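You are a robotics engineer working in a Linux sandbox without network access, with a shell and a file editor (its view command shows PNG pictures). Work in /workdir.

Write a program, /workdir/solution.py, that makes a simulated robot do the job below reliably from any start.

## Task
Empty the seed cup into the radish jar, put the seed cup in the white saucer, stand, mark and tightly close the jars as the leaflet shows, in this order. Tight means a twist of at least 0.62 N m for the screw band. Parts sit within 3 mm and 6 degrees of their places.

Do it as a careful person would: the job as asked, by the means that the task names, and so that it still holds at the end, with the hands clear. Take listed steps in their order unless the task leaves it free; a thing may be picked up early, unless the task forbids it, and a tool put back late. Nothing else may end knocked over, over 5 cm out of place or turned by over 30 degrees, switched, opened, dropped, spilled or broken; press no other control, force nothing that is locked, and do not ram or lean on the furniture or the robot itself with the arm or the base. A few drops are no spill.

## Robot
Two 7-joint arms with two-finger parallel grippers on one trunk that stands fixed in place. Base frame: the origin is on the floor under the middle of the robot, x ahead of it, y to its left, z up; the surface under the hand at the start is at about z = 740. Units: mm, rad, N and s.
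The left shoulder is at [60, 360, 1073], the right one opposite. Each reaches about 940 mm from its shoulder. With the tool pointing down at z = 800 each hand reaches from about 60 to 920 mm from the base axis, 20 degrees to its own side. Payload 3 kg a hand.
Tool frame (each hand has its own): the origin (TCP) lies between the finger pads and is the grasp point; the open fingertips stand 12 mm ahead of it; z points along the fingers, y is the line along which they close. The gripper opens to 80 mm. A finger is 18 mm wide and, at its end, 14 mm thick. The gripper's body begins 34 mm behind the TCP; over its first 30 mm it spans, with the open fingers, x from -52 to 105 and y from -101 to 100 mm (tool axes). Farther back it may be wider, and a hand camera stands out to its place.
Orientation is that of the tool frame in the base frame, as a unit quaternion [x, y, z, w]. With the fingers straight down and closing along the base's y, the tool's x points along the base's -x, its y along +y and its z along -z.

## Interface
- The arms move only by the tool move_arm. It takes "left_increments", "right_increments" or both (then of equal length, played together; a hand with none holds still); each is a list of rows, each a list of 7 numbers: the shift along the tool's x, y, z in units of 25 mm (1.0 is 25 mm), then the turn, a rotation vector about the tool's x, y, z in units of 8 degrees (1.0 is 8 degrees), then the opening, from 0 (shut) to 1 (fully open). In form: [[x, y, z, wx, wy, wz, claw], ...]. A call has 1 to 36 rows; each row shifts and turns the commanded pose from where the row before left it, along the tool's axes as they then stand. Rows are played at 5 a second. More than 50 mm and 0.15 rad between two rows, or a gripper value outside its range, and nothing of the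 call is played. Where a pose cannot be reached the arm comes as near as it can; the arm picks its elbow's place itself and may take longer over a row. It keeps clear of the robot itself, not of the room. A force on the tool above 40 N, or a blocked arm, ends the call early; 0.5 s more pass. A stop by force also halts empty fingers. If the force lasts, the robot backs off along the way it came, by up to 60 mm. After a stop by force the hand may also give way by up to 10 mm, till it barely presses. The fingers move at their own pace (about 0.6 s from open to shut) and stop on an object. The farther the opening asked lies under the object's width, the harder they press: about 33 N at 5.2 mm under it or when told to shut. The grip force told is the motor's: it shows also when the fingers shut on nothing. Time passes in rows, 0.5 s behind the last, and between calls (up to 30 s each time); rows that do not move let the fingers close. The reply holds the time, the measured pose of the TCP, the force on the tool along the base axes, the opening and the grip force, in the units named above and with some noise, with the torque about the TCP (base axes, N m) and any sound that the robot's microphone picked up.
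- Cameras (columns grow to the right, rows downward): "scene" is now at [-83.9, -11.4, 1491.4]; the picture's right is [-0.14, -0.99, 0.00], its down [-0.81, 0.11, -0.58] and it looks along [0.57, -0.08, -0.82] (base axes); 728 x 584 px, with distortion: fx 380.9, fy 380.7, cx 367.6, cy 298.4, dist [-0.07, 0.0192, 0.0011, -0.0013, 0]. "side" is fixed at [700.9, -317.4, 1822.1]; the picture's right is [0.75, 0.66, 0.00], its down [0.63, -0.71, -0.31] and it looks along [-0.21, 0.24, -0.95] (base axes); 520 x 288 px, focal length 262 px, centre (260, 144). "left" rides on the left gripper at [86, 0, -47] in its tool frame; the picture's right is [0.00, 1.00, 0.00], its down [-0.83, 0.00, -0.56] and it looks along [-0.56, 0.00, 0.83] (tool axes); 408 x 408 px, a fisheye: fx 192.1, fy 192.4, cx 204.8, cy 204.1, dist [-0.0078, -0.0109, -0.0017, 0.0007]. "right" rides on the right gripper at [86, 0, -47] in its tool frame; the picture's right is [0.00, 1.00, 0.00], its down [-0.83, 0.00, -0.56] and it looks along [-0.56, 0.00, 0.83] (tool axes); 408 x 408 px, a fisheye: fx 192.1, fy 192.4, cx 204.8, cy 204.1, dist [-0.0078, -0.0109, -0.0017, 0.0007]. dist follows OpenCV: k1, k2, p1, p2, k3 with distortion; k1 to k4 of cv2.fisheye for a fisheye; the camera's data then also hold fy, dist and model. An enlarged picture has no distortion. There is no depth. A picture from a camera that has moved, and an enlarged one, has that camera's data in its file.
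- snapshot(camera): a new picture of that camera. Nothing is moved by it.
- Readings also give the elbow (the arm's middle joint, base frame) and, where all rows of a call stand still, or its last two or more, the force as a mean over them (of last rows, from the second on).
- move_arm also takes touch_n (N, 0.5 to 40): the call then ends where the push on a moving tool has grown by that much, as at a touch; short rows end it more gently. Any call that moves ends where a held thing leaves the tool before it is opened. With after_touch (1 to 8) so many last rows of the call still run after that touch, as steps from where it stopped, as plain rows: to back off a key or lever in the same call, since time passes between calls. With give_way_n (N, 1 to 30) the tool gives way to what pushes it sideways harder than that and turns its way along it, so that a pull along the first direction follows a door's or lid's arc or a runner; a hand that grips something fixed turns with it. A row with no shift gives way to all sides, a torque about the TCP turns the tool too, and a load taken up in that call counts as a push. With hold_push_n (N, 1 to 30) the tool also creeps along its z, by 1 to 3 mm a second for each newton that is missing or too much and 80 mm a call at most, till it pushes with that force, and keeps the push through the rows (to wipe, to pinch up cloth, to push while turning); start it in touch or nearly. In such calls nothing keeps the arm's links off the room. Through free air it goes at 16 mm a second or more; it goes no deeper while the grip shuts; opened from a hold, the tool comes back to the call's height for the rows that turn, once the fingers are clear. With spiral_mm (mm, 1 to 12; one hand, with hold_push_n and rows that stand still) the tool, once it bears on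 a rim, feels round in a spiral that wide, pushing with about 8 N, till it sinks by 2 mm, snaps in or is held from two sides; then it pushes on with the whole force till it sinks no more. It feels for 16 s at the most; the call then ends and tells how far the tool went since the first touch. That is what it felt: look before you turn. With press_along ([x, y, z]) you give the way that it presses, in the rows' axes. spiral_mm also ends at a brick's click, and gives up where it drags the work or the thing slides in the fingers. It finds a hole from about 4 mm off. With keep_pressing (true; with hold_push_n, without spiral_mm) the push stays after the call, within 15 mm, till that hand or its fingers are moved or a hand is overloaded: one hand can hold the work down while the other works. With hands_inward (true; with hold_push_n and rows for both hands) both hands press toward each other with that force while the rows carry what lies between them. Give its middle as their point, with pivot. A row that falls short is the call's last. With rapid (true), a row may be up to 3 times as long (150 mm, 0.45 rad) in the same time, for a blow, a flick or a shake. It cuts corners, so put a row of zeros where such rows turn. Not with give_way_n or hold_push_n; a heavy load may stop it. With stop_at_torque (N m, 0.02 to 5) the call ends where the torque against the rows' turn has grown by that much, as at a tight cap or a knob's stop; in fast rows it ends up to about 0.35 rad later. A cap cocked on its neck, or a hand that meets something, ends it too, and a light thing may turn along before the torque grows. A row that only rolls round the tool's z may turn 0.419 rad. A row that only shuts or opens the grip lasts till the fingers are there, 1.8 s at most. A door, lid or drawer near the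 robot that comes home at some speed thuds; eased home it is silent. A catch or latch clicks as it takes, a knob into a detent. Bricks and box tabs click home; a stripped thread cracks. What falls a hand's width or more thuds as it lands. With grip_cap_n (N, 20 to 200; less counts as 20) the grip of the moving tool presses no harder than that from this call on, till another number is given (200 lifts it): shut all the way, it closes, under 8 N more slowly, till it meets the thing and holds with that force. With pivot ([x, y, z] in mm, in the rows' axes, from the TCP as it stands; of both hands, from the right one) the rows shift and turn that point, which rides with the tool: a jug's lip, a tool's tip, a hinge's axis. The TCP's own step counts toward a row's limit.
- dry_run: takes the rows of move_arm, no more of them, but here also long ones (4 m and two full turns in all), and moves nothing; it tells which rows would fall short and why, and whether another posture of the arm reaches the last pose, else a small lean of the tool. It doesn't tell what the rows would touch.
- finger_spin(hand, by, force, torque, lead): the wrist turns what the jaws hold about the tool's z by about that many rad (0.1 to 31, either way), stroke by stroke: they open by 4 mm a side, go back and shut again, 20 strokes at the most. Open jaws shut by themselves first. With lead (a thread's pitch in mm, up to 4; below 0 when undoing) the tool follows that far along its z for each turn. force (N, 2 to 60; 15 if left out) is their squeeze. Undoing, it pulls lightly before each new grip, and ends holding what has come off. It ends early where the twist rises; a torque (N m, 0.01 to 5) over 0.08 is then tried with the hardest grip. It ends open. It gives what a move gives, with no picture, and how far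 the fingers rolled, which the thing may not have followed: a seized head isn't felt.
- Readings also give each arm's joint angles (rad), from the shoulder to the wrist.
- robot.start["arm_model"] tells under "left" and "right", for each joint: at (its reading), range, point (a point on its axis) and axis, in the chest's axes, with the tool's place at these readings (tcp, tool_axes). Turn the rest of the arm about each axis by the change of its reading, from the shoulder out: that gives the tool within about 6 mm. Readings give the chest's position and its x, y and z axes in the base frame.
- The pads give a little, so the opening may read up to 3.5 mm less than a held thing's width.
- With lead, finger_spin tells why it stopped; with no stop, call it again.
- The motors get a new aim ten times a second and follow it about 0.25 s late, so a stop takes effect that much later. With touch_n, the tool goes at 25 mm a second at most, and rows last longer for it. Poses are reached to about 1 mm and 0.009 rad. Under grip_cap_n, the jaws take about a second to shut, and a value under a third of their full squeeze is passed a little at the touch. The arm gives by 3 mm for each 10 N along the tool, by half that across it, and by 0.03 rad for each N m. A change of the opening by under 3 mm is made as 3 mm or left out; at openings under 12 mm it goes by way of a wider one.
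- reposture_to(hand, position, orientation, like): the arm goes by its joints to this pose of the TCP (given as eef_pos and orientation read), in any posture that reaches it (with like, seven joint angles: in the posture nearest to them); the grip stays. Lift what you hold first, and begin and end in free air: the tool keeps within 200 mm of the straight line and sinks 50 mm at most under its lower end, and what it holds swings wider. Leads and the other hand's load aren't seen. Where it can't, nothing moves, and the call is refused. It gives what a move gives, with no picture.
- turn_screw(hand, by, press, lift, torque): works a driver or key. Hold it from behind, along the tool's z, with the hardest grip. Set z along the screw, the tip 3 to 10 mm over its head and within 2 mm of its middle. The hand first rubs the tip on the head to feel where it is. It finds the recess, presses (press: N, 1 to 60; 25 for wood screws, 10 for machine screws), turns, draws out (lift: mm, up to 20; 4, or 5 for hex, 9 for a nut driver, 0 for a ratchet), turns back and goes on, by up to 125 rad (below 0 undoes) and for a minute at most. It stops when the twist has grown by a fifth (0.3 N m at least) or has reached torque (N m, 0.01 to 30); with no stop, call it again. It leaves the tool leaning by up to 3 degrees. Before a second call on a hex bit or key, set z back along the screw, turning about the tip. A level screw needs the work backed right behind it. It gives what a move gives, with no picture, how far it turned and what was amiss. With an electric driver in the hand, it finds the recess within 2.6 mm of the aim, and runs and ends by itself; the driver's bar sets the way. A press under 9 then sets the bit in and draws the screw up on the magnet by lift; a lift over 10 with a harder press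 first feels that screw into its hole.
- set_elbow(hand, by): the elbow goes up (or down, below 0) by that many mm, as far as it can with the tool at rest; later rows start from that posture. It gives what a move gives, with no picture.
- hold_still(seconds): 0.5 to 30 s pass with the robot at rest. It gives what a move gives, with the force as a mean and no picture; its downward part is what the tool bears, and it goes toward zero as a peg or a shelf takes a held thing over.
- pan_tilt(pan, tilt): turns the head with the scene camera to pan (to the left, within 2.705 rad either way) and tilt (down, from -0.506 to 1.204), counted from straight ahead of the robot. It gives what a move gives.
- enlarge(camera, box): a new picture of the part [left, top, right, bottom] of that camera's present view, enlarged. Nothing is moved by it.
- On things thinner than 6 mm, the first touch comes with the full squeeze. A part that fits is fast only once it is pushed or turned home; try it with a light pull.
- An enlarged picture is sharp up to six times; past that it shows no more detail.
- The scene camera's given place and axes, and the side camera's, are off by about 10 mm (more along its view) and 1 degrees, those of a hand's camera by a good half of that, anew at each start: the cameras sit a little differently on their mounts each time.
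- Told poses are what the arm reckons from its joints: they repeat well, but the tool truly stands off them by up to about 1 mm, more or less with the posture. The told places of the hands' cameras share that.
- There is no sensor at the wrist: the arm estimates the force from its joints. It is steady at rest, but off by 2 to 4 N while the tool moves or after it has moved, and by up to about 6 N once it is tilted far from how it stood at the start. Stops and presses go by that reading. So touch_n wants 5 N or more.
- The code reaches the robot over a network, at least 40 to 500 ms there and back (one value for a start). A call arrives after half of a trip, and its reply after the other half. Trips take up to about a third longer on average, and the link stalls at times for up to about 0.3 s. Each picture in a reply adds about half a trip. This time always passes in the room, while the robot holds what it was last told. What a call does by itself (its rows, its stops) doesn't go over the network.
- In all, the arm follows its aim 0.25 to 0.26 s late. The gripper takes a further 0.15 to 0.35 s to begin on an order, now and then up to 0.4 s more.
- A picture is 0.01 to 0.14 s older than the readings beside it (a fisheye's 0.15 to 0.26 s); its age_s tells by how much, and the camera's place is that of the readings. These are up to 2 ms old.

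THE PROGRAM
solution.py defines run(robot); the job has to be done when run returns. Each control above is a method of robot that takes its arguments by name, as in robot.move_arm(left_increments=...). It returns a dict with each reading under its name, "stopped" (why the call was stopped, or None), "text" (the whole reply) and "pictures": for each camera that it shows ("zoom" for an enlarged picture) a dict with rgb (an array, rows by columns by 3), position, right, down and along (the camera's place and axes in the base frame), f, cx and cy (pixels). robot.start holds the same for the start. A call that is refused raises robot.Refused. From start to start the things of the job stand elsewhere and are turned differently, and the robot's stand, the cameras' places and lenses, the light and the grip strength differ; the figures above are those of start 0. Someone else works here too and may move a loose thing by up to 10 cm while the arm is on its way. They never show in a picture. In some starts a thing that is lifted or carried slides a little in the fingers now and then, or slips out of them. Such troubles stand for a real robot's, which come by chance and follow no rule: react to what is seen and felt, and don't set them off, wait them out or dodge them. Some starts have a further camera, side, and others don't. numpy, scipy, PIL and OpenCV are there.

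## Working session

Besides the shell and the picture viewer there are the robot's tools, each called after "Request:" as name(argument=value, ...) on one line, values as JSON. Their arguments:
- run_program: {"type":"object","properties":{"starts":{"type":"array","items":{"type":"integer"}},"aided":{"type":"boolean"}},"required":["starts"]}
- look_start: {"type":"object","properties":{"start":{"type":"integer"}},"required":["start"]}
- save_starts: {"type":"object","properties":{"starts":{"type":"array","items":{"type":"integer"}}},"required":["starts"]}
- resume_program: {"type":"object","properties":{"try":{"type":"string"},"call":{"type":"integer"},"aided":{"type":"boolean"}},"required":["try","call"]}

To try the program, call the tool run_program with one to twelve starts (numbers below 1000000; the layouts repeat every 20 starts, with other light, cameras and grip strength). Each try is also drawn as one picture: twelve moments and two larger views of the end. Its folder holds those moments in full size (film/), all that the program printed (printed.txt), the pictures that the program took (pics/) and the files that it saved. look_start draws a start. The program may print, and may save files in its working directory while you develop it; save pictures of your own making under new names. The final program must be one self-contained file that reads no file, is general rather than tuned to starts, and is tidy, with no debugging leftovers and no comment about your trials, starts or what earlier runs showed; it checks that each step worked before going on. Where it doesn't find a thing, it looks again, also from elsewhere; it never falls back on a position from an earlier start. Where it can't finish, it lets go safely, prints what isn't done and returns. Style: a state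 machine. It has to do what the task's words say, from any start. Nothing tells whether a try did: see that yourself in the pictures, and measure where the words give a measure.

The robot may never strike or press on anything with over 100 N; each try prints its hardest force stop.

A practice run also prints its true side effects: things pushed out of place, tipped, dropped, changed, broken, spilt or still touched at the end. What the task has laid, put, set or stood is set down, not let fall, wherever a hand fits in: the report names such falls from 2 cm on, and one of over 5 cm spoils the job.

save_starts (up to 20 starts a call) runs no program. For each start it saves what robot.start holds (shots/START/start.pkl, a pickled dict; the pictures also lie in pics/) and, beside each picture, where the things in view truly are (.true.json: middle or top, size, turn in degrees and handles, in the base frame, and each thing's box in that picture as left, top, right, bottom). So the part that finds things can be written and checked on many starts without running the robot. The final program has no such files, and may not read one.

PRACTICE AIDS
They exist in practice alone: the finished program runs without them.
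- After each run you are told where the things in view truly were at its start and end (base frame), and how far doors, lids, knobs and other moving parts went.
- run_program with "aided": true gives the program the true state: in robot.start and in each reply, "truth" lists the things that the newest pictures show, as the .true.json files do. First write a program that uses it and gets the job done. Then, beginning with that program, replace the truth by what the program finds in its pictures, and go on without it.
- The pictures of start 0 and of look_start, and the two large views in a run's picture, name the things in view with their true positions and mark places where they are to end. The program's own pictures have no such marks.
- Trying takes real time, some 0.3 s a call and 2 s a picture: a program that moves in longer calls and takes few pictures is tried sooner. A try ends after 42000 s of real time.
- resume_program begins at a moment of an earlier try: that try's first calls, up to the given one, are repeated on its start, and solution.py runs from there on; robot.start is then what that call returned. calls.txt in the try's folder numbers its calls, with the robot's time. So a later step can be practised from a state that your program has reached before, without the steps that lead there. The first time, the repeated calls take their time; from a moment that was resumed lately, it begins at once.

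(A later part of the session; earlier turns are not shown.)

```bash
cd /workdir; ls; wc -l src/*.py
```

```text
build.py
dev
mont.py
pics
runs
sheet.py
shots
solution.py
src
start0
   76 src/10_head.py
  192 src/20_arm.py
   97 src/30_things.py
  218 src/40_see.py
   74 src/50_plan.py
  138 src/60_scene.py
  278 src/70_work.py
  473 src/80_job.py
 1546 total
```

```bash
cd /workdir; cat src/10_head.py src/20_arm.py src/30_things.py
```

```text
"""Sprouting jars: pour the seed, then stand, mark and tightly close the three jars.

Lengths are in mm and angles in degrees, in the base frame. A pose of a hand is
(x, y, z, yaw, lean): at yaw 0 and lean 0 the fingers point down and the hand's camera
is on the robot's side; a positive lean swings the fingers away from the camera's side.
"""
import copy
from functools import partial
from itertools import islice, product

import cv2
import numpy as np
from scipy.ndimage import map_coordinates
from scipy.optimize import least_squares, minimize
from scipy.spatial.transform import Rotation

TABLE = 740.0


class Trouble(Exception):
    """A step did not work."""


def first(items):
    return next(iter(items), None)


def heading(angle):
    """Level unit vectors (x, y) at these angles."""
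    angle = np.radians(angle)
    return np.stack([np.cos(angle), np.sin(angle)], -1)


def bearing(vector):
    return np.degrees(np.arctan2(vector[1], vector[0]))


def wrap(angle, period=360.0):
    return (angle + period / 2) % period - period / 2


def tool_axes(yaw, lean):
    """Rotation matrices of the tool frame."""
    yaw, lean = np.broadcast_arrays(np.radians(yaw), np.radians(lean))
    cy, sy, cl, sl = np.cos(yaw), np.sin(yaw), np.cos(lean), np.sin(lean)
    rows = [[-cy * cl, -sy, cy * sl], [-sy * cl, cy, sy * sl], [-sl, 0 * cy, -cl]]
    return np.stack([np.stack(row, -1) for row in rows], -2)


def pose(xy, z, yaw, lean=0.0):
    """Poses from their parts, which may be arrays."""
    xy = np.asarray(xy, float)
    return np.stack(np.broadcast_arrays(xy[..., 0], xy[..., 1], z, yaw, lean), -1).astype(float)


def lifted(xy, z):
    return pose(xy, z, 0)[..., :3]


def at_height(poses, z):
    poses = np.array(poses, float)
    poses[..., 2] = z
    return poses


def subdivide(ways, step, turn):
    """Evenly spaced poses along ways (way, corner, 5), without the first corner."""
    parts = []
    for k in range(ways.shape[1] - 1):
        leg = ways[:, k + 1] - ways[:, k]
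        count = max(np.linalg.norm(leg[:, :3], axis=1).max() / step,
                    np.linalg.norm(leg[:, 3:], axis=1).max() / turn, 1.0)
        share = np.linspace(0, 1, int(np.ceil(count)) + 1)[1:]
        parts.append(ways[:, k, None] + share[:, None] * leg[:, None])
    return np.concatenate(parts, 1)


# ---------------------------------------------------------------- arms and hands

# Joint angles at a hand's home. With the elbow out, the wrist is freer to lean the hand forward.
ELBOW_UP = np.array([0, -0.36, -0.09, 2.32, -0.03, 1.18, -1.11])
ELBOW_OUT = np.array([0.7, -0.48, -0.68, 2.31, -0.32, 1.23, -0.87])


class Arm:
    """Kinematics of one arm, to foresee how it will follow a way."""

    def __init__(self, start, name):
        model = start["arm_model"][name]
        chest = np.array(start["chest axes"], float).T
        origin = np.array(start["chest position"], float)
        self.rest = np.array(model["at"], float)
        self.limits = np.array(model["range"], float)
        self.limits[3, 0] = 0.68  # keeps the elbow from straightening
        self.points = np.array(model["point"]) @ chest.T + origin
        self.axes = np.array(model["axis"]) @ chest.T
        self.axes /= np.linalg.norm(self.axes, axis=1)[:, None]
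        self.tcp = chest @ model["tcp"] + origin
        self.tool = chest @ np.array(model["tool_axes"]).T
        self.skews = [np.cross(np.eye(3), axis) for axis in self.axes]

    def forward(self, joints):
        """TCP, tool axes, joint points and joint axes for rows of joint angles."""
        turn, shift = np.tile(np.eye(3), (len(joints), 1, 1)), np.zeros((len(joints), 3))
        points, axes = [], []
        for point, axis, skew, angle in zip(self.points, self.axes, self.skews, (joints - self.rest).T):
            points.append(turn @ point + shift)
            axes.append(turn @ axis)
            angle = angle[:, None, None]
            turn = turn @ (np.eye(3) + np.sin(angle) * skew + (1 - np.cos(angle)) * (skew @ skew))
            shift = points[-1] - turn @ point
        return turn @ self.tcp + shift, turn @ self.tool, np.stack(points, 1), np.stack(axes, 1)

    def follow(self, joints, poses):
        """Follows poses (way, step, 5) by the least joint motion.

        Gives the joint angles, the wrist's and the elbow's places and the miss at each step.
        """
        joints = np.tile(joints, (len(poses), 1)).astype(float)
        track, links, misses = [], [], []
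        for goal in poses.transpose(1, 0, 2):
            wanted = tool_axes(goal[:, 3], goal[:, 4])
            for _ in range(3):
                tcp, tool, points, axes = self.forward(joints)
                twist = np.cross(tool, wanted, axis=1).sum(2) / 2
                error = np.hstack([(goal[:, :3] - tcp) / 1000, twist])
                jac = np.concatenate([np.cross(axes, (tcp[:, None] - points) / 1000), axes], 2)
                gram = jac.transpose(0, 2, 1) @ jac + 1e-4 * np.eye(6)
                joints = joints + np.clip(jac @ np.linalg.solve(gram, error[..., None]), -0.3, 0.3)[..., 0]
            track.append(joints)
            links.append(points[:, [5, 3]])
            misses.append(1000 * np.linalg.norm(error[:, :3], axis=1))
        return np.stack(track, 1), np.stack(links, 1), np.stack(misses, 1)

    def stretch(self, poses):
        """Least distance from the shoulder to the wrist at these poses (719 at full stretch)."""
        along = tool_axes(poses[..., 3], poses[..., 4])[..., 2]
        reach = poses[..., :3] - 207 * along - self.points[1]
        axial = (reach * along).sum(-1)
        return np.hypot(axial, np.sqrt((reach ** 2).sum(-1) - axial ** 2) - 88)


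class Hand:
    """Moves one hand along ways of poses and keeps its readings."""

    def __init__(self, robot, name):
        self.robot, self.name = robot, name
        self.side = 1 if name == "left" else -1
        self.arm = Arm(robot.start, name)
        self.opening = 80.0
        self.held, self.origin = None, None  # the load, and the pose at which it was gripped
        self.hang, self.width = 0.0, 0.0  # how far the load hangs under the TCP, and the gap on it
        self.mount = np.zeros(6)
        self.home = pose((500, 400 * self.side), 1120, -60 * self.side)
        self.yaws = -60 * self.side + np.arange(-210.0, 211, 15)
        self.read(robot.start)
        self.aim_at, self.aim_axes = self.at, self.axes
        self.goal = pose(self.at[:2], self.at[2], bearing(self.axes[:, 1]) - 90)
        self.lens = robot.start["pictures"][name]
        self.lens_axes = np.array([self.lens[k] for k in ("right", "down", "along")]) @ self.axes
        self.lens_told = (self.lens["position"] - self.at) @ self.axes

    @property
    def lens_at(self):
        """The camera's place in the tool frame."""
        return self.lens_told + self.mount[:3] @ self.lens_axes

    def look(self, points):
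        """An enlarged picture that shows these points."""
        lens = self.lens
        seen = ((points - self.at) @ self.axes - self.lens_at) @ self.lens_axes.T
        aside = np.linalg.norm(seen[:, :2], axis=1, keepdims=True)
        pixels = [lens["cx"], lens["cy"]] + lens["f"] * np.arctan2(aside, seen[:, 2:]) * seen[:, :2] / aside
        frame = np.clip([pixels.min(0), pixels.max(0)], 0, lens["rgb"].shape[1::-1])
        reply = self.robot.enlarge(camera=self.name, box=[int(v) for v in frame.ravel()])
        return View(reply["pictures"]["zoom"]).corrected(self.mount)

    def look_at(self, xy, z, span):
        """An enlarged picture of a level disc round a place."""
        return self.look(lifted(xy + span * heading(np.arange(0, 360, 30)), z))

    def unload(self):
        """Gives up the load."""
        thing, self.held, self.hang = self.held, None, 0.0
        return thing

    def strayed(self):
        """Whether the arm stands otherwise than if it had come straight from its home."""
        track = self.arm.follow(ELBOW_UP, subdivide(np.array([[self.home, self.goal]]), 25, 8))[0]
        return np.abs(track[0, -1] - self.joints).max() > 0.6

    def read(self, reply):
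        self.at = np.array(reply[self.name + "_eef_pos"], float)
        self.axes = Rotation.from_quat(reply[self.name + "_orientation"]).as_matrix()
        self.joints = np.array(reply[self.name + "_joint angles"], float)
        self.force = np.array(reply[self.name + "_contact_force"], float)
        self.moment = np.array(reply[self.name + "_moment"], float)
        self.gap = float(reply[self.name + "_finger_gap"])
        self.reply = reply

    def sync(self):
        """Takes the measured pose for the one that the next rows start from."""
        self.aim_at, self.aim_axes = self.at, self.axes
        yaw = self.goal[3] + wrap(bearing(self.axes[:, 1]) - 90 - self.goal[3])
        self.goal = pose(self.at[:2], self.at[2], yaw, np.degrees(np.arctan2(-self.axes[2, 0], -self.axes[2, 2])))

    def play(self, rows, **options):
        rows = [[float(v) for v in row] + [float(np.clip(self.opening / 80, 0, 1))] for row in rows]
        self.read(self.robot.move_arm(**{self.name + "_increments": rows}, **options))
        return self.reply["stopped"]

    def move(self, *corners, step=40.0, turn=8.0, **options):
        """Goes through the corners; tells why it stopped early, if it did."""
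        poses = subdivide(np.array([[self.goal, *corners]], float), step, turn)[0]
        for part in np.array_split(poses, int(np.ceil(len(poses) / 36))):
            rows = []
            for place, axes in zip(part[:, :3], tool_axes(part[:, 3], part[:, 4])):
                twist = Rotation.from_matrix(self.aim_axes.T @ axes).as_rotvec(degrees=True)
                rows.append([*(self.aim_axes.T @ (place - self.aim_at) / 25), *(twist / 8)])
                self.aim_at, self.aim_axes = place, axes
            self.goal = part[-1]
            stopped = self.play(rows, **options)
            if stopped or "out of reach" in self.reply["text"]:
                self.sync()
                return stopped or "out of reach"
        return None

    def go(self, *corners, **options):
        """Goes through the corners, where nothing should be in the way."""
        stopped = self.move(*corners, **options)
        if stopped:
            raise Trouble(f"the {self.name} hand was {stopped}")

    def reposture(self, goal, joints):
        """Goes to a pose by the joints, into the posture nearest to these angles."""
        orientation = Rotation.from_matrix(tool_axes(*goal[3:])).as_quat()
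        self.read(self.robot.reposture_to(hand=self.name, position=goal[:3].tolist(), orientation=orientation.tolist(),
                                          like=joints.tolist()))
        self.sync()

    def roll(self, angle, rate=20.0, **options):
        """Turns about the fingers' axis, clockwise as seen from behind them."""
        count = int(np.ceil(abs(angle) / rate))
        self.aim_axes = self.aim_axes @ Rotation.from_euler("z", angle, degrees=True).as_matrix()
        self.goal = self.goal - [0, 0, 0, angle, 0]
        stopped = self.play([[0, 0, 0, 0, 0, angle / count / 8]] * count, **options)
        if stopped or "hold_push_n" in options:
            self.sync()
        return stopped

    def rest(self, rows=3):
        self.play([[0] * 6] * rows)

    def jaws(self, opening, **options):
        self.opening = opening
        self.play([[0] * 6], **options)

    def trim(self, goal):
        """Goes to a pose in free air and corrects it by its measured error."""
        self.go(goal, step=20)
        for gain in (0.8, 0.5):
            wanted = tool_axes(goal[3], goal[4])
            shift = goal[:3] - self.at
            twist = Rotation.from_matrix(self.axes.T @ wanted).as_rotvec(degrees=True)
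            if np.linalg.norm(shift) < 0.4 and np.linalg.norm(twist) < 0.3:
                break
            self.play([[*(gain * wanted.T @ shift / 25), *(gain * twist / 8)]])


# ---------------------------------------------------------------- the things of the job

SEEDS = ("radish", "mung", "lentil")  # from left to right, seen from the stand's slots
BOARD_FLOOR, BOARD_RIM = TABLE + 6, TABLE + 10
STAND_TOP, WELL_FLOOR, RACK_TOP = TABLE + 34, TABLE + 12, TABLE + 28
HEIGHT = {"jar": 105, "cup": 34, "saucer": 15, "screen": 13, "band": 20, "marker": 48, "stand": 34}
RADIUS = {"jar": 29, "cup": 20, "saucer": 46.5, "screen": 24.5, "band": 28}
WELL_RADIUS, WELL_PITCH = 30.25, 86
BOARD_HALF = np.array([155.0, 135.0])


class Thing:
    """Something on the table. Its own x axis (at the angle turn) points away from its front."""

    def __init__(self, kind, xy=(0, 0), turn=0.0, seed=None):
        self.kind, self.seed = kind, seed
        self.xy, self.turn, self.foot = np.array(xy, float), turn, TABLE
        self.seen = None  # where the head's camera has seen it, till a hand's camera measures it
        self.measured, self.placed = False, False

    def __str__(self):
        return f"{self.seed} {self.kind}" if self.seed else self.kind

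    @property
    def top(self):
        return self.foot + HEIGHT[self.kind]

    def rests_at(self, xy, foot):
        self.xy, self.foot, self.seen, self.measured = np.array(xy), foot, None, True

    def spot(self, back, left):
        """The place of a point given in the thing's own axes."""
        return self.xy + back * heading(self.turn) + left * heading(self.turn + 90)

    def own(self, xy):
        """Places in the thing's own axes."""
        return (xy - self.xy) @ heading(np.array([self.turn, self.turn + 90])).T

    def well(self, seed):
        return self.spot(14, WELL_PITCH * (1 - SEEDS.index(seed)))

    def slot(self, seed):
        return self.spot(-42, WELL_PITCH * (1 - SEEDS.index(seed)))

    def blocks(self):
        """Upright blocks (x, y, turn, half depth, half width, rounding, top) that enclose it."""
        def block(back, left, depth, width, top):
            return (*self.spot(back, left), self.turn, depth, width, 0, top)

        if self.kind in RADIUS:
            return [(*self.xy, 0, 0, 0, RADIUS[self.kind], self.top)]
        if self.kind == "marker":
            return [block(0, 0, 2, 22, self.top)]
        if self.kind == "stand":
            return [block(0, 0, 56, 132, STAND_TOP)]
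        if self.kind == "leaflet":
            return [block(95, 0, 95 - 16 * k, 212, TABLE + 53 * (k + 1)) for k in range(5)]
        depth, width = BOARD_HALF
        rims = [block(s * (depth - 2), 0, 2, width, BOARD_RIM) for s in (1, -1)]
        rims += [block(0, s * (width - 2), depth, 2, BOARD_RIM) for s in (1, -1)]
        rack = [block(100, 0, 11, 110, RACK_TOP)] if self.kind == "band board" else []
        return [block(0, 0, depth, width, BOARD_FLOOR)] + rims + rack


def ring(radius, start=0, end=360):
    """Points and normals along an arc."""
    normals = heading(np.linspace(start, end, int(radius * (end - start) / 60) + 4, endpoint=False))
    return radius * normals, normals


def line(start, end):
    """Points and normals along a line."""
    start, end = np.array(start, float), np.array(end, float)
    points = np.linspace(start, end, int(np.linalg.norm(end - start)) + 2)
    return points, np.tile(heading(bearing(end - start) - 90), (len(points), 1))


def box(depth, width):
    """Points and normals round a rectangle with these half sides."""
    corners = [(depth, -width), (depth, width), (-depth, width), (-depth, -width)]
    return joined(line(corners[k - 1], corners[k]) for k in range(4))


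def joined(outlines):
    return tuple(np.vstack(part) for part in zip(*outlines))


def laid(outline, xy=(0, 0), turn=0.0):
    axes = heading(np.array([turn, turn + 90]))
    return outline[0] @ axes + xy, outline[1] @ axes


def in_a_row(outline, back):
    """An outline repeated at the stand's three stations."""
    return joined(laid(outline, (back, WELL_PITCH * k)) for k in (1, 0, -1))
```

```bash
cd /workdir; cat src/40_see.py src/50_plan.py src/60_scene.py
```

```text
# ---------------------------------------------------------------- pictures

def soft(value, edge, width):
    """0 below the edge and 1 above it, with a ramp of this width."""
    return np.clip((value - edge) / width + 0.5, 0, 1)


class View:
    """A picture without distortion and its camera."""

    def __init__(self, picture):
        self.at = np.array(picture["position"], float)
        self.axes = np.array([picture[k] for k in ("right", "down", "along")], float)
        self.f, self.centre = float(picture["f"]), np.array([picture["cx"], picture["cy"]], float)
        self.logs = cv2.GaussianBlur(np.log(picture["rgb"].astype(np.float32) + 6), (0, 0), 0.6)

    def corrected(self, mount):
        """The same view from a camera that is shifted (mm) and turned (degrees) on its mount."""
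        view = copy.copy(self)
        view.at = self.at + mount[:3] @ self.axes
        view.axes = Rotation.from_rotvec(mount[3:], degrees=True).as_matrix() @ self.axes
        return view

    def without_shading(self):
        """The same view with nothing but its colours, so that shadows show no edges."""
        view = copy.copy(self)
        view.logs = (self.logs - self.logs.mean(-1, keepdims=True)) / 2
        return view

    def project(self, points):
        seen = (points - self.at) @ self.axes.T
        return self.centre + self.f * seen[..., :2] / np.maximum(seen[..., 2:], 1e-3)

    def meet(self, pixels, z):
        """Where the rays through these pixels meet a level plane."""
        rays = (pixels - self.centre) / self.f @ self.axes[:2] + self.axes[2]
        return self.at[:2] + rays[..., :2] * (z - self.at[2]) / rays[..., 2:]

    def sample(self, points):
        """Logarithms of the colours at a 2-d array of points; NaN outside the picture."""
        return cv2.remap(self.logs, self.project(points).astype(np.float32), None, cv2.INTER_LINEAR,
                         borderMode=cv2.BORDER_CONSTANT, borderValue=(np.nan,) * 3)


def tones(logs):
    """Redness, yellowness and brightness."""
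    return np.stack([logs[..., 0] - logs[..., 1], logs[..., 1] - logs[..., 2], logs.mean(-1)], -1)


def paint(tone, name):
    """How well tones, taken against the table's, match a colour: 0 to 1."""
    red, yellow, bright = np.moveaxis(tone, -1, 0)
    if name == "radish":
        return soft(red - yellow, 0.7, 0.4)
    if name == "mung":
        return soft(-red, 0.22, 0.2) * soft(yellow, 0.22, 0.2)
    if name == "lentil":
        return soft(red, 0.4, 0.15) * soft(red + yellow, 0.98, 0.25) * soft(yellow - red, -0.22, 0.2)
    if name == "wood":
        return soft(red, 0.15, 0.1) * soft(yellow, 0.14, 0.1) * soft(-red, -0.7, 0.2)
    if name == "white":
        return soft(bright, 0.15, 0.3) * soft(-yellow, -0.15, 0.1) * soft(red, 0.03, 0.06) * soft(-red, -0.3, 0.1)
    if name == "dark":
        return soft(-bright, 0.5, 0.6) * soft(-red, -0.8, 0.2)
    return soft(-abs(red), -0.1, 0.08) * soft(-abs(yellow), -0.15, 0.1)


class Chart:
    """Views laid flat on level planes, where outlines and colours are looked for."""

    def __init__(self, views, low, high, cell):
        self.views, self.cell = views, cell
        self.xy = np.stack(np.meshgrid(*(np.arange(a, b, cell) for a, b in zip(low, high)), indexing="ij"), -1)
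        self.table = np.zeros(3, np.float32)
        self.layers, self.edge_layers, self.paints = {}, {}, {}

    def layer(self, z):
        if z not in self.layers:
            points = lifted(self.xy, z)
            logs = np.full(points.shape, np.nan, np.float32)
            for view in self.views:
                logs = np.where(np.isnan(logs), view.sample(points), logs)
            self.layers[z] = logs
        return self.layers[z]

    def edges(self, z):
        """Edge directions as doubled angles, of strength 0 to 1."""
        if z not in self.edge_layers:
            gx, gy = (np.nan_to_num(cv2.Sobel(self.layer(z), cv2.CV_32F, k, 1 - k, scale=1 / 8)) for k in (0, 1))
            power = (gx ** 2 + gy ** 2).sum(-1) + 0.04 ** 2
            self.edge_layers[z] = [cv2.GaussianBlur(part.sum(-1) / power, (0, 0), 0.8)
                                   for part in (gx ** 2 - gy ** 2, 2 * gx * gy)]
        return self.edge_layers[z]

    def gather(self, values, points, weights=1.0):
        """For each place, the mean of the values at the points round it."""
        half = int(np.abs(points).max() / self.cell) + 2
        kernel = np.zeros((2 * half + 1,) * 2, np.float32)
        np.add.at(kernel, tuple(np.round(points / self.cell).astype(int).T + half), weights / len(points))
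        return cv2.filter2D(values, -1, kernel, borderType=cv2.BORDER_CONSTANT)

    def outline(self, z, outline):
        points, (nx, ny) = outline[0], outline[1].T
        along, across = self.edges(z)
        return self.gather(along, points, nx ** 2 - ny ** 2) + self.gather(across, points, 2 * nx * ny)

    def colour(self, z, name, outline):
        if (z, name) not in self.paints:
            values = np.nan_to_num(paint(tones(self.layer(z)) - self.table, name)).astype(np.float32)
            if name in SEEDS:  # fill in the lettering
                values = cv2.morphologyEx(values, cv2.MORPH_CLOSE, np.ones((5, 5), np.uint8))
            self.paints[z, name] = values
        return self.gather(self.paints[z, name], outline[0])

    def near(self, xy, radius):
        return np.linalg.norm(self.xy - xy, axis=-1) < radius

    def peak(self, scores):
        """The best score and its place."""
        best = np.unravel_index(np.argmax(scores), scores.shape)
        return float(scores[best]), self.xy[best].copy()

    def best_turn(self, scoring, turns):
        """The best score, place and turn."""
        return max(((*self.peak(scoring(turn)), turn) for turn in turns), key=lambda found: found[0])


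class Survey(Chart):
    """Finds the things roughly, in pictures taken from the robot's side."""

    def __init__(self, views):
        super().__init__(views, (330, -620), (1040, 620), 2.0)
        tone = tones(self.layer(TABLE))[(self.xy[..., 0] > 430) & (self.xy[..., 0] < 850)]
        tone = tone[~np.isnan(tone[:, 0])]
        low, high = np.percentile(tone[:, 0], [10, 35])
        self.table = np.median(tone[(tone[:, 0] >= low) & (tone[:, 0] <= high)], axis=0)

    def board(self, side):
        def scoring(turn):
            rim, inside, outside = (laid(box(*(BOARD_HALF + d)), turn=turn) for d in (-1, -10, 10))
            scores = (self.outline(BOARD_RIM, rim) + self.colour(BOARD_RIM, "wood", inside)
                      - self.colour(BOARD_RIM, "wood", outside))
            return np.where(self.xy[..., 1] * side > 120, scores, 0)

        turn = self.best_turn(scoring, np.arange(-28.0, 29, 4))[2]
        return self.best_turn(scoring, turn + np.arange(-3.0, 3.1, 1))

    def leaflet(self):
        def scoring(turn):
            foot, inside, outside = (laid(line((d, -205), (d, 205)), turn=turn) for d in (0, 12, -12))
            beside = laid(joined(line((20, s * 235), (90, s * 245)) for s in (1, -1)), turn=turn)
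            return (self.outline(TABLE, foot) / 2 + self.colour(TABLE, "white", inside)
                    - self.colour(TABLE, "white", outside) - self.colour(TABLE, "white", beside) / 2)

        return self.best_turn(scoring, np.arange(-24.0, 25, 3))

    def stand(self):
        def scoring(turn):
            wells, sides, slots = (laid(part, turn=turn) for part in (
                in_a_row(ring(WELL_RADIUS), 14), box(56, 132), in_a_row(line((0, -6), (0, 6)), -42)))
            return (self.outline(STAND_TOP, wells) + self.outline(STAND_TOP, sides) / 2
                    + self.colour(STAND_TOP, "dark", slots) / 2)

        turn = self.best_turn(scoring, np.arange(-180.0, 180, 4))[2]
        return self.best_turn(scoring, turn + np.add.outer([0, 180], np.arange(-3.0, 3.1, 1)).ravel())

    def scores(self, kind, foot, seed=None):
        """How much each place looks like a thing of this kind with its foot at this height."""
        top = foot + HEIGHT[kind]
        if kind == "saucer":
            return self.outline(top, ring(46.5)) + self.colour(top, "white", joined(map(ring, (15, 30, 40))))
        if kind == "screen":
            return (self.outline(top, ring(24.5)) + self.outline(top, ring(17.9)) / 2
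                    + self.colour(top, "white", ring(21)) - self.colour(top, "white", ring(32))
                    - 2 * self.colour(top, "dark", ring(13)))
        if kind == "band":
            return (self.outline(top, ring(28)) + self.outline(top, ring(19))
                    + self.colour(top, "dark", ring(13, -60, 60)) / 2 - self.colour(top, "white", ring(12)))
        if kind == "cup":
            return (self.outline(top, ring(20)) / 2 + self.colour(top, "radish", ring(18))
                    + self.colour(top - 20, "radish", ring(19, 130, 230)) / 2 - self.colour(top, "radish", ring(30, -80, 80)))
        if kind == "marker":
            face, beside = line((0, -19), (0, 19)), joined(line((0, s * 27), (0, s * 36)) for s in (1, -1))
            return (sum(self.colour(top - d, seed, face) for d in (3, 21)) + self.colour(top - 12, seed, face) / 2
                    - self.colour(top - 12, seed, beside) - self.colour(top + 8, seed, face))
        front = ring(29, 110, 250)
        label = sum(self.colour(foot + z, seed, front) for z in (55, 62, 69)) / 3
        return 2 * label - sum(self.colour(foot + z, seed, front) for z in (44, 79)) / 2 + self.outline(top, ring(23)) / 2


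class Closeup(Chart):
    """Measures one outline exactly, in a picture taken from straight above it."""

    def __init__(self, view, xy, span, cell=0.4):
        super().__init__([view], xy - span, xy + span, cell)
        self.middle = xy

    def fit(self, z, outline, turn, within):
        """Score, place, turn and scale of the outline, which lies near the middle."""
        def scoring(scale):
            scores = self.outline(z, laid((scale * outline[0], outline[1]), turn=turn or 0.0))
            return np.where(self.near(self.middle, within), scores, -1)

        _, xy, scale = self.best_turn(scoring, np.arange(0.94, 1.07, 0.02))
        fields = [cv2.GaussianBlur(field, (0, 0), 0.8) for field in self.edges(z)]

        def misfit(guess):
            points, normals = laid((guess[2] * outline[0], outline[1]), guess[:2], 0.0 if turn is None else guess[3])
            cells = ((points - self.xy[0, 0]) / self.cell).T
            along, across = (map_coordinates(field, cells, order=1) for field in fields)
            return -np.mean(along * (normals[:, 0] ** 2 - normals[:, 1] ** 2) + across * 2 * normals.prod(1))

        start = np.array([*xy, scale, turn or 0.0])
        simplex = np.vstack([start, start + np.diag([0.4, 0.4, 0.01, 1.5])])
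        best = minimize(misfit, start, method="Nelder-Mead", options={"initial_simplex": simplex, "xatol": 0.01})
        return -best.fun, best.x[:2], None if turn is None else best.x[3], best.x[2]


# ---------------------------------------------------------------- ways that touch nothing

CARRY = 905.0  # height of the TCP at which the fingers clear everything but the leaflet
SURROUNDINGS = [(700, y, 0, 400, 200, 0, TABLE + 60) for y in (-780, 780)] + [(700, 0, 0, 900, 900, 0, TABLE)]


def lattice(xs, ys, zs):
    return np.stack(np.meshgrid(xs, ys, zs), -1).reshape(-1, 3)


def hand_shape(opening):
    """Points on the hand, in the tool frame."""
    across = np.linspace(-102, 102, 15)
    parts = [lattice([0], across, [-34]), lattice([-52, -40], [-25, 0, 25], [-44, -63, -82]),
             lattice([68, 87, 106], [-14, 0, 14], [-32, -50, -68]), lattice([45, 70], [0], [-90])]
    parts += [lattice([-x, x], across, [z]) for x, z in ((19, -34), (23, -58), (28, -84), (32, -110))]
    parts += [lifted(45 * heading(np.arange(0, 360, 30)), z) for z in (-110, -165)]
    parts += [lifted(90 * heading(np.arange(-96, 97, 24)), z) for z in (-120, -165)]
    for side in (1, -1):
        parts.append(lattice([-9, 0, 9], side * (opening / 2 + np.array([0, 7, 14])), [12, 0]))
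        parts.append(lattice([-11, 11], side * (opening / 2 + np.array([10, 27])), [-16, -28]))
    return np.vstack(parts)


def room(points, blocks):
    """Distance of points from the blocks. Heights are known better and count threefold."""
    least = np.full(points.shape[:-1], np.inf, np.float32)
    x, y, z = np.moveaxis(points.astype(np.float32), -1, 0)
    for bx, by, turn, depth, width, rounding, top in blocks:
        near = 3 * (z - top) < 60
        (c, s), dx, dy = heading(turn), x[near] - bx, y[near] - by
        aside = np.hypot(np.maximum(abs(c * dx + s * dy) - depth, 0), np.maximum(abs(c * dy - s * dx) - width, 0))
        least[near] = np.minimum(least[near], np.maximum(aside - rounding, 3 * (z[near] - top)))
    return np.minimum(least, 60)


def hand_room(poses, shape, blocks):
    points = np.einsum("...ij,pj->...pi", tool_axes(poses[..., 3], poses[..., 4]), shape)
    return room(points + poses[..., None, :3], blocks).min(-1)


def routes(start, *goals, height=CARRY):
    """Ways from a pose up, across and down to the first goals, and on through the others."""
    goals = np.broadcast_arrays(*(np.atleast_2d(goal) for goal in goals))
    starts = np.broadcast_to(start, goals[0].shape)
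    over = [at_height(end, np.maximum(end[:, 2], height)) for end in (starts, goals[0])]
    return np.stack([starts, *over, *goals], 1)


def rank_ways(arm, joints, ways, costs, shape, blocks, margin=5.0, reserve=0.1):
    """The ways that the arm can follow without touching anything, with their last joints, best first."""
    costs = costs + np.abs(np.diff(ways[..., 3:], axis=1)).sum((1, 2)) / 150
    stretch = arm.stretch(ways).max(1)
    clear = hand_room(ways[:, 3:], shape, blocks).min(1)
    costs = costs + np.maximum(stretch - 670, 0) / 15 + np.maximum(24 - clear, 0) / 5
    order = [k for k in np.argsort(costs) if stretch[k] < 708 and clear[k] > margin]
    for start in range(0, len(order), 16):
        batch = np.array(order[start:start + 16])
        poses = subdivide(ways[batch], 25, 8)
        track, links, miss = arm.follow(joints, poses)
        spare = np.minimum(track - arm.limits[:, 0], arm.limits[:, 1] - track).min((1, 2))
        jump = np.abs(np.diff(track, axis=1)).max((1, 2))
        forearm = links[:, :, :1] + np.linspace(0, 0.6, 4)[:, None] * np.diff(links, axis=2)
        forearm = forearm[..., None, :] + 60 * np.vstack([np.eye(3), -np.eye(3)])
        away = np.linalg.norm(poses[..., :3] - ways[batch, :1, :3], axis=2) > 60
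        clear = np.where(away, hand_room(poses, shape, blocks), 60).min(1)
        good = (spare > reserve) & (jump < 0.6) & (miss.max(1) < 3) & (clear > margin)
        good &= room(forearm, blocks).min((1, 2, 3)) > 10
        total = costs[batch] + 5 * np.maximum(0.4 - spare, 0) + 6 * np.maximum(jump - 0.2, 0)
        for k in np.argsort(total):
            if good[k]:
                yield ways[batch[k]], track[k, -1]


# ---------------------------------------------------------------- what stands where

LOOK = 195.0  # height of a hand's camera over what it measures
TOP_VIEW = {"jar": joined(map(ring, (24.9, 24.9, 20.9))), "cup": joined(map(ring, (20, 18.3))),
            "saucer": ring(46.6), "screen": ring(24.5), "band": joined(map(ring, (28, 19.65))),
            "well": ring(WELL_RADIUS), "marker": box(2, 21.8), "slot": box(2.5, 8.5)}
LEAST_SCORE = {"jar": 0.7, "cup": 1.1, "saucer": 1.3, "screen": 1.5, "band": 1.5, "marker": 1.3,
               "jar board": 1.0, "band board": 1.0, "leaflet": 0.7, "stand": 1.0}


class Scene:
    """Keeps track of the things, by the head's camera and by the hands' cameras."""

    def __init__(self, robot):
        self.robot = robot
        self.head, self.pairs, self.known = None, [], []
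        self.boards = [Thing("jar board"), Thing("band board")]
        self.leaflet, self.stand, self.saucer, self.cup = map(Thing, ("leaflet", "stand", "saucer", "cup"))
        self.jars, self.markers = ({seed: Thing(kind, seed=seed) for seed in SEEDS} for kind in ("jar", "marker"))
        self.screens, self.bands = ({seed: Thing(kind) for seed in SEEDS} for kind in ("screen", "band"))
        self.fixtures = [*self.boards, self.leaflet]
        self.parts = [thing for group in (self.jars, self.markers, self.screens, self.bands) for thing in group.values()]

    def loose(self):
        """The things that are not at their last places yet."""
        return [thing for thing in (self.stand, self.saucer, self.cup, *self.parts) if not thing.placed]

    def pile(self, xy):
        """The round things that stand at a place, one on the other."""
        return [thing for thing in self.known if thing.kind in RADIUS and np.linalg.norm(thing.xy - xy) < 12]

    def blocks(self, *without):
        return SURROUNDINGS + [block for thing in self.known if thing not in without for block in thing.blocks()]

    def ground(self, xy):
        """The heights on which things at these places stand."""
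        on_board = np.any([(abs(board.own(xy)) < BOARD_HALF).all(-1) for board in self.boards], axis=0)
        return np.where(on_board, BOARD_FLOOR, TABLE)[()]

    def free(self, points, *without):
        """How far places lie from all that stands up from the table and the boards, and from the table's edge."""
        edge = min(board.xy[0] for board in self.boards) - BOARD_HALF[0] - 12
        blocks = [block for block in self.blocks(*without) if block[-1] > BOARD_FLOOR]
        return np.minimum(room(lifted(points, TABLE), blocks), points[..., 0] - edge)

    def free_places(self, thing):
        """Level places for a thing on the left half of the table, the near and open ones first."""
        spots = lattice(np.arange(460, 790, 20.0), np.arange(-40, 461, 20.0), [0])[:, :2]
        spots = spots[self.free(spots, thing) > RADIUS[thing.kind] + 20]
        tall = [other.xy for other in (self.cup, *self.jars.values()) if other is not thing]
        apart = np.linalg.norm(spots[:, None] - tall, axis=2).min(1)
        return spots[np.argsort(np.linalg.norm(spots - thing.xy, axis=1) - 2 * np.minimum(apart, 170) - np.minimum(spots[:, 1], 200))]

    def head_views(self):
        if self.head is None:
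            self.robot.pan_tilt(pan=0.0, tilt=0.8)
            self.head = self.robot.snapshot(camera="scene")["pictures"]["scene"]
        whole, views = View(self.head), []
        for side in (1, -1):
            corners = np.array([(x, side * y, z) for y in (-40, 570) for x, z in ((390, TABLE), (990, TABLE), (880, 870))])
            pixels = whole.project(corners)
            frame = np.clip([pixels.min(0), pixels.max(0)], 0, self.head["rgb"].shape[1::-1])
            reply = self.robot.enlarge(camera="scene", box=[int(v) for v in frame.ravel()])
            views.append(View(reply["pictures"]["zoom"]))
        return views

    def bias(self, xy):
        """The head camera's error at a place, and how unsure that is, from what the hands have measured."""
        def kernel(a, b):
            return 15.0 ** 2 + 0.015 ** 2 * (a - [650, 0]) @ (b - [650, 0]).T

        xy = np.atleast_2d(xy)
        if not self.pairs:
            return np.zeros(2), 16.0
        seen, true = np.array(self.pairs).transpose(1, 0, 2)
        weights = np.linalg.solve(kernel(seen, seen) + 2.5 ** 2 * np.eye(len(seen)), kernel(seen, xy))[:, 0]
        return weights @ (true - seen), float(np.sqrt(kernel(xy, xy)[0, 0] - weights @ kernel(seen, xy)[:, 0]))

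    def doubt(self, thing):
        """How unsure a thing's place is."""
        if thing.seen is not None:
            return self.bias(thing.seen)[1]
        return 0.0 if thing.measured else 6.0

    def note(self, thing, seen, turn, by_head):
        """Takes over a surveyed place, unless a hand's camera has told it better."""
        xy = seen + self.bias(seen)[0] if by_head else seen
        if thing not in self.known:
            self.known.append(thing)
        elif thing.measured and np.linalg.norm(xy - thing.xy) < 12 and abs(wrap(turn - thing.turn)) < 5:
            return
        thing.xy, thing.turn, thing.seen, thing.measured = xy, turn, seen if by_head else None, False

    def correct(self, thing, xy):
        """Takes over a measured place, and tells whether the thing was where it was thought to be."""
        expected = np.linalg.norm(xy - thing.xy) < 8 + 2.5 * self.doubt(thing)
        if expected and thing.seen is not None:
            self.pairs.append((thing.seen, xy))
        thing.xy, thing.seen, thing.measured = xy, None, True
        for other in self.known:
            if other.seen is not None:
                other.xy = other.seen + self.bias(other.seen)[0]
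        return expected

    def search(self, chart, places, thing, others):
        """The score, place and turn of the best match for a thing, away from the others."""
        if thing in self.boards:
            return chart.board(1 if thing.kind == "jar board" else -1)
        if thing is self.leaflet:
            return chart.leaflet()
        if thing is self.stand:
            return chart.stand()
        if thing.kind == "marker":
            on_rack = (abs(self.boards[1].own(places) - [100, 0]) < [25, 110]).all(-1)
            return *chart.peak(chart.scores("marker", BOARD_FLOOR, thing.seed) * on_rack), self.boards[1].turn
        back, aside = np.moveaxis(self.leaflet.own(places), -1, 0)
        allowed = ((back < 0) | (abs(aside) > 260)) & (abs(places[..., 1]) < 570)
        if thing.kind not in ("screen", "band"):
            allowed &= places[..., 1] > -150
        for other in others:
            allowed &= np.linalg.norm(places - other.xy, axis=-1) > 38
        on_board, on_table = (chart.scores(thing.kind, foot, thing.seed) for foot in (BOARD_FLOOR, TABLE))
        return *chart.peak(np.where(self.ground(places) > TABLE, on_board, on_table) * allowed), 0.0

    def survey(self, views, things, by_head):
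        """Looks for these things in the views, and gives those that it has not found."""
        chart, missing = Survey(views), list(things)
        places = chart.xy + by_head * self.bias((650, 0))[0]
        for thing in things:
            others = [other for other in self.known if other.kind in RADIUS and other not in missing]
            score, xy, turn = self.search(chart, places, thing, others)
            if score > LEAST_SCORE[thing.kind]:
                self.note(thing, xy, float(turn), by_head)
                missing.remove(thing)
                if thing.kind in (*RADIUS, "marker"):
                    thing.foot = self.ground(thing.xy)
        return missing
```

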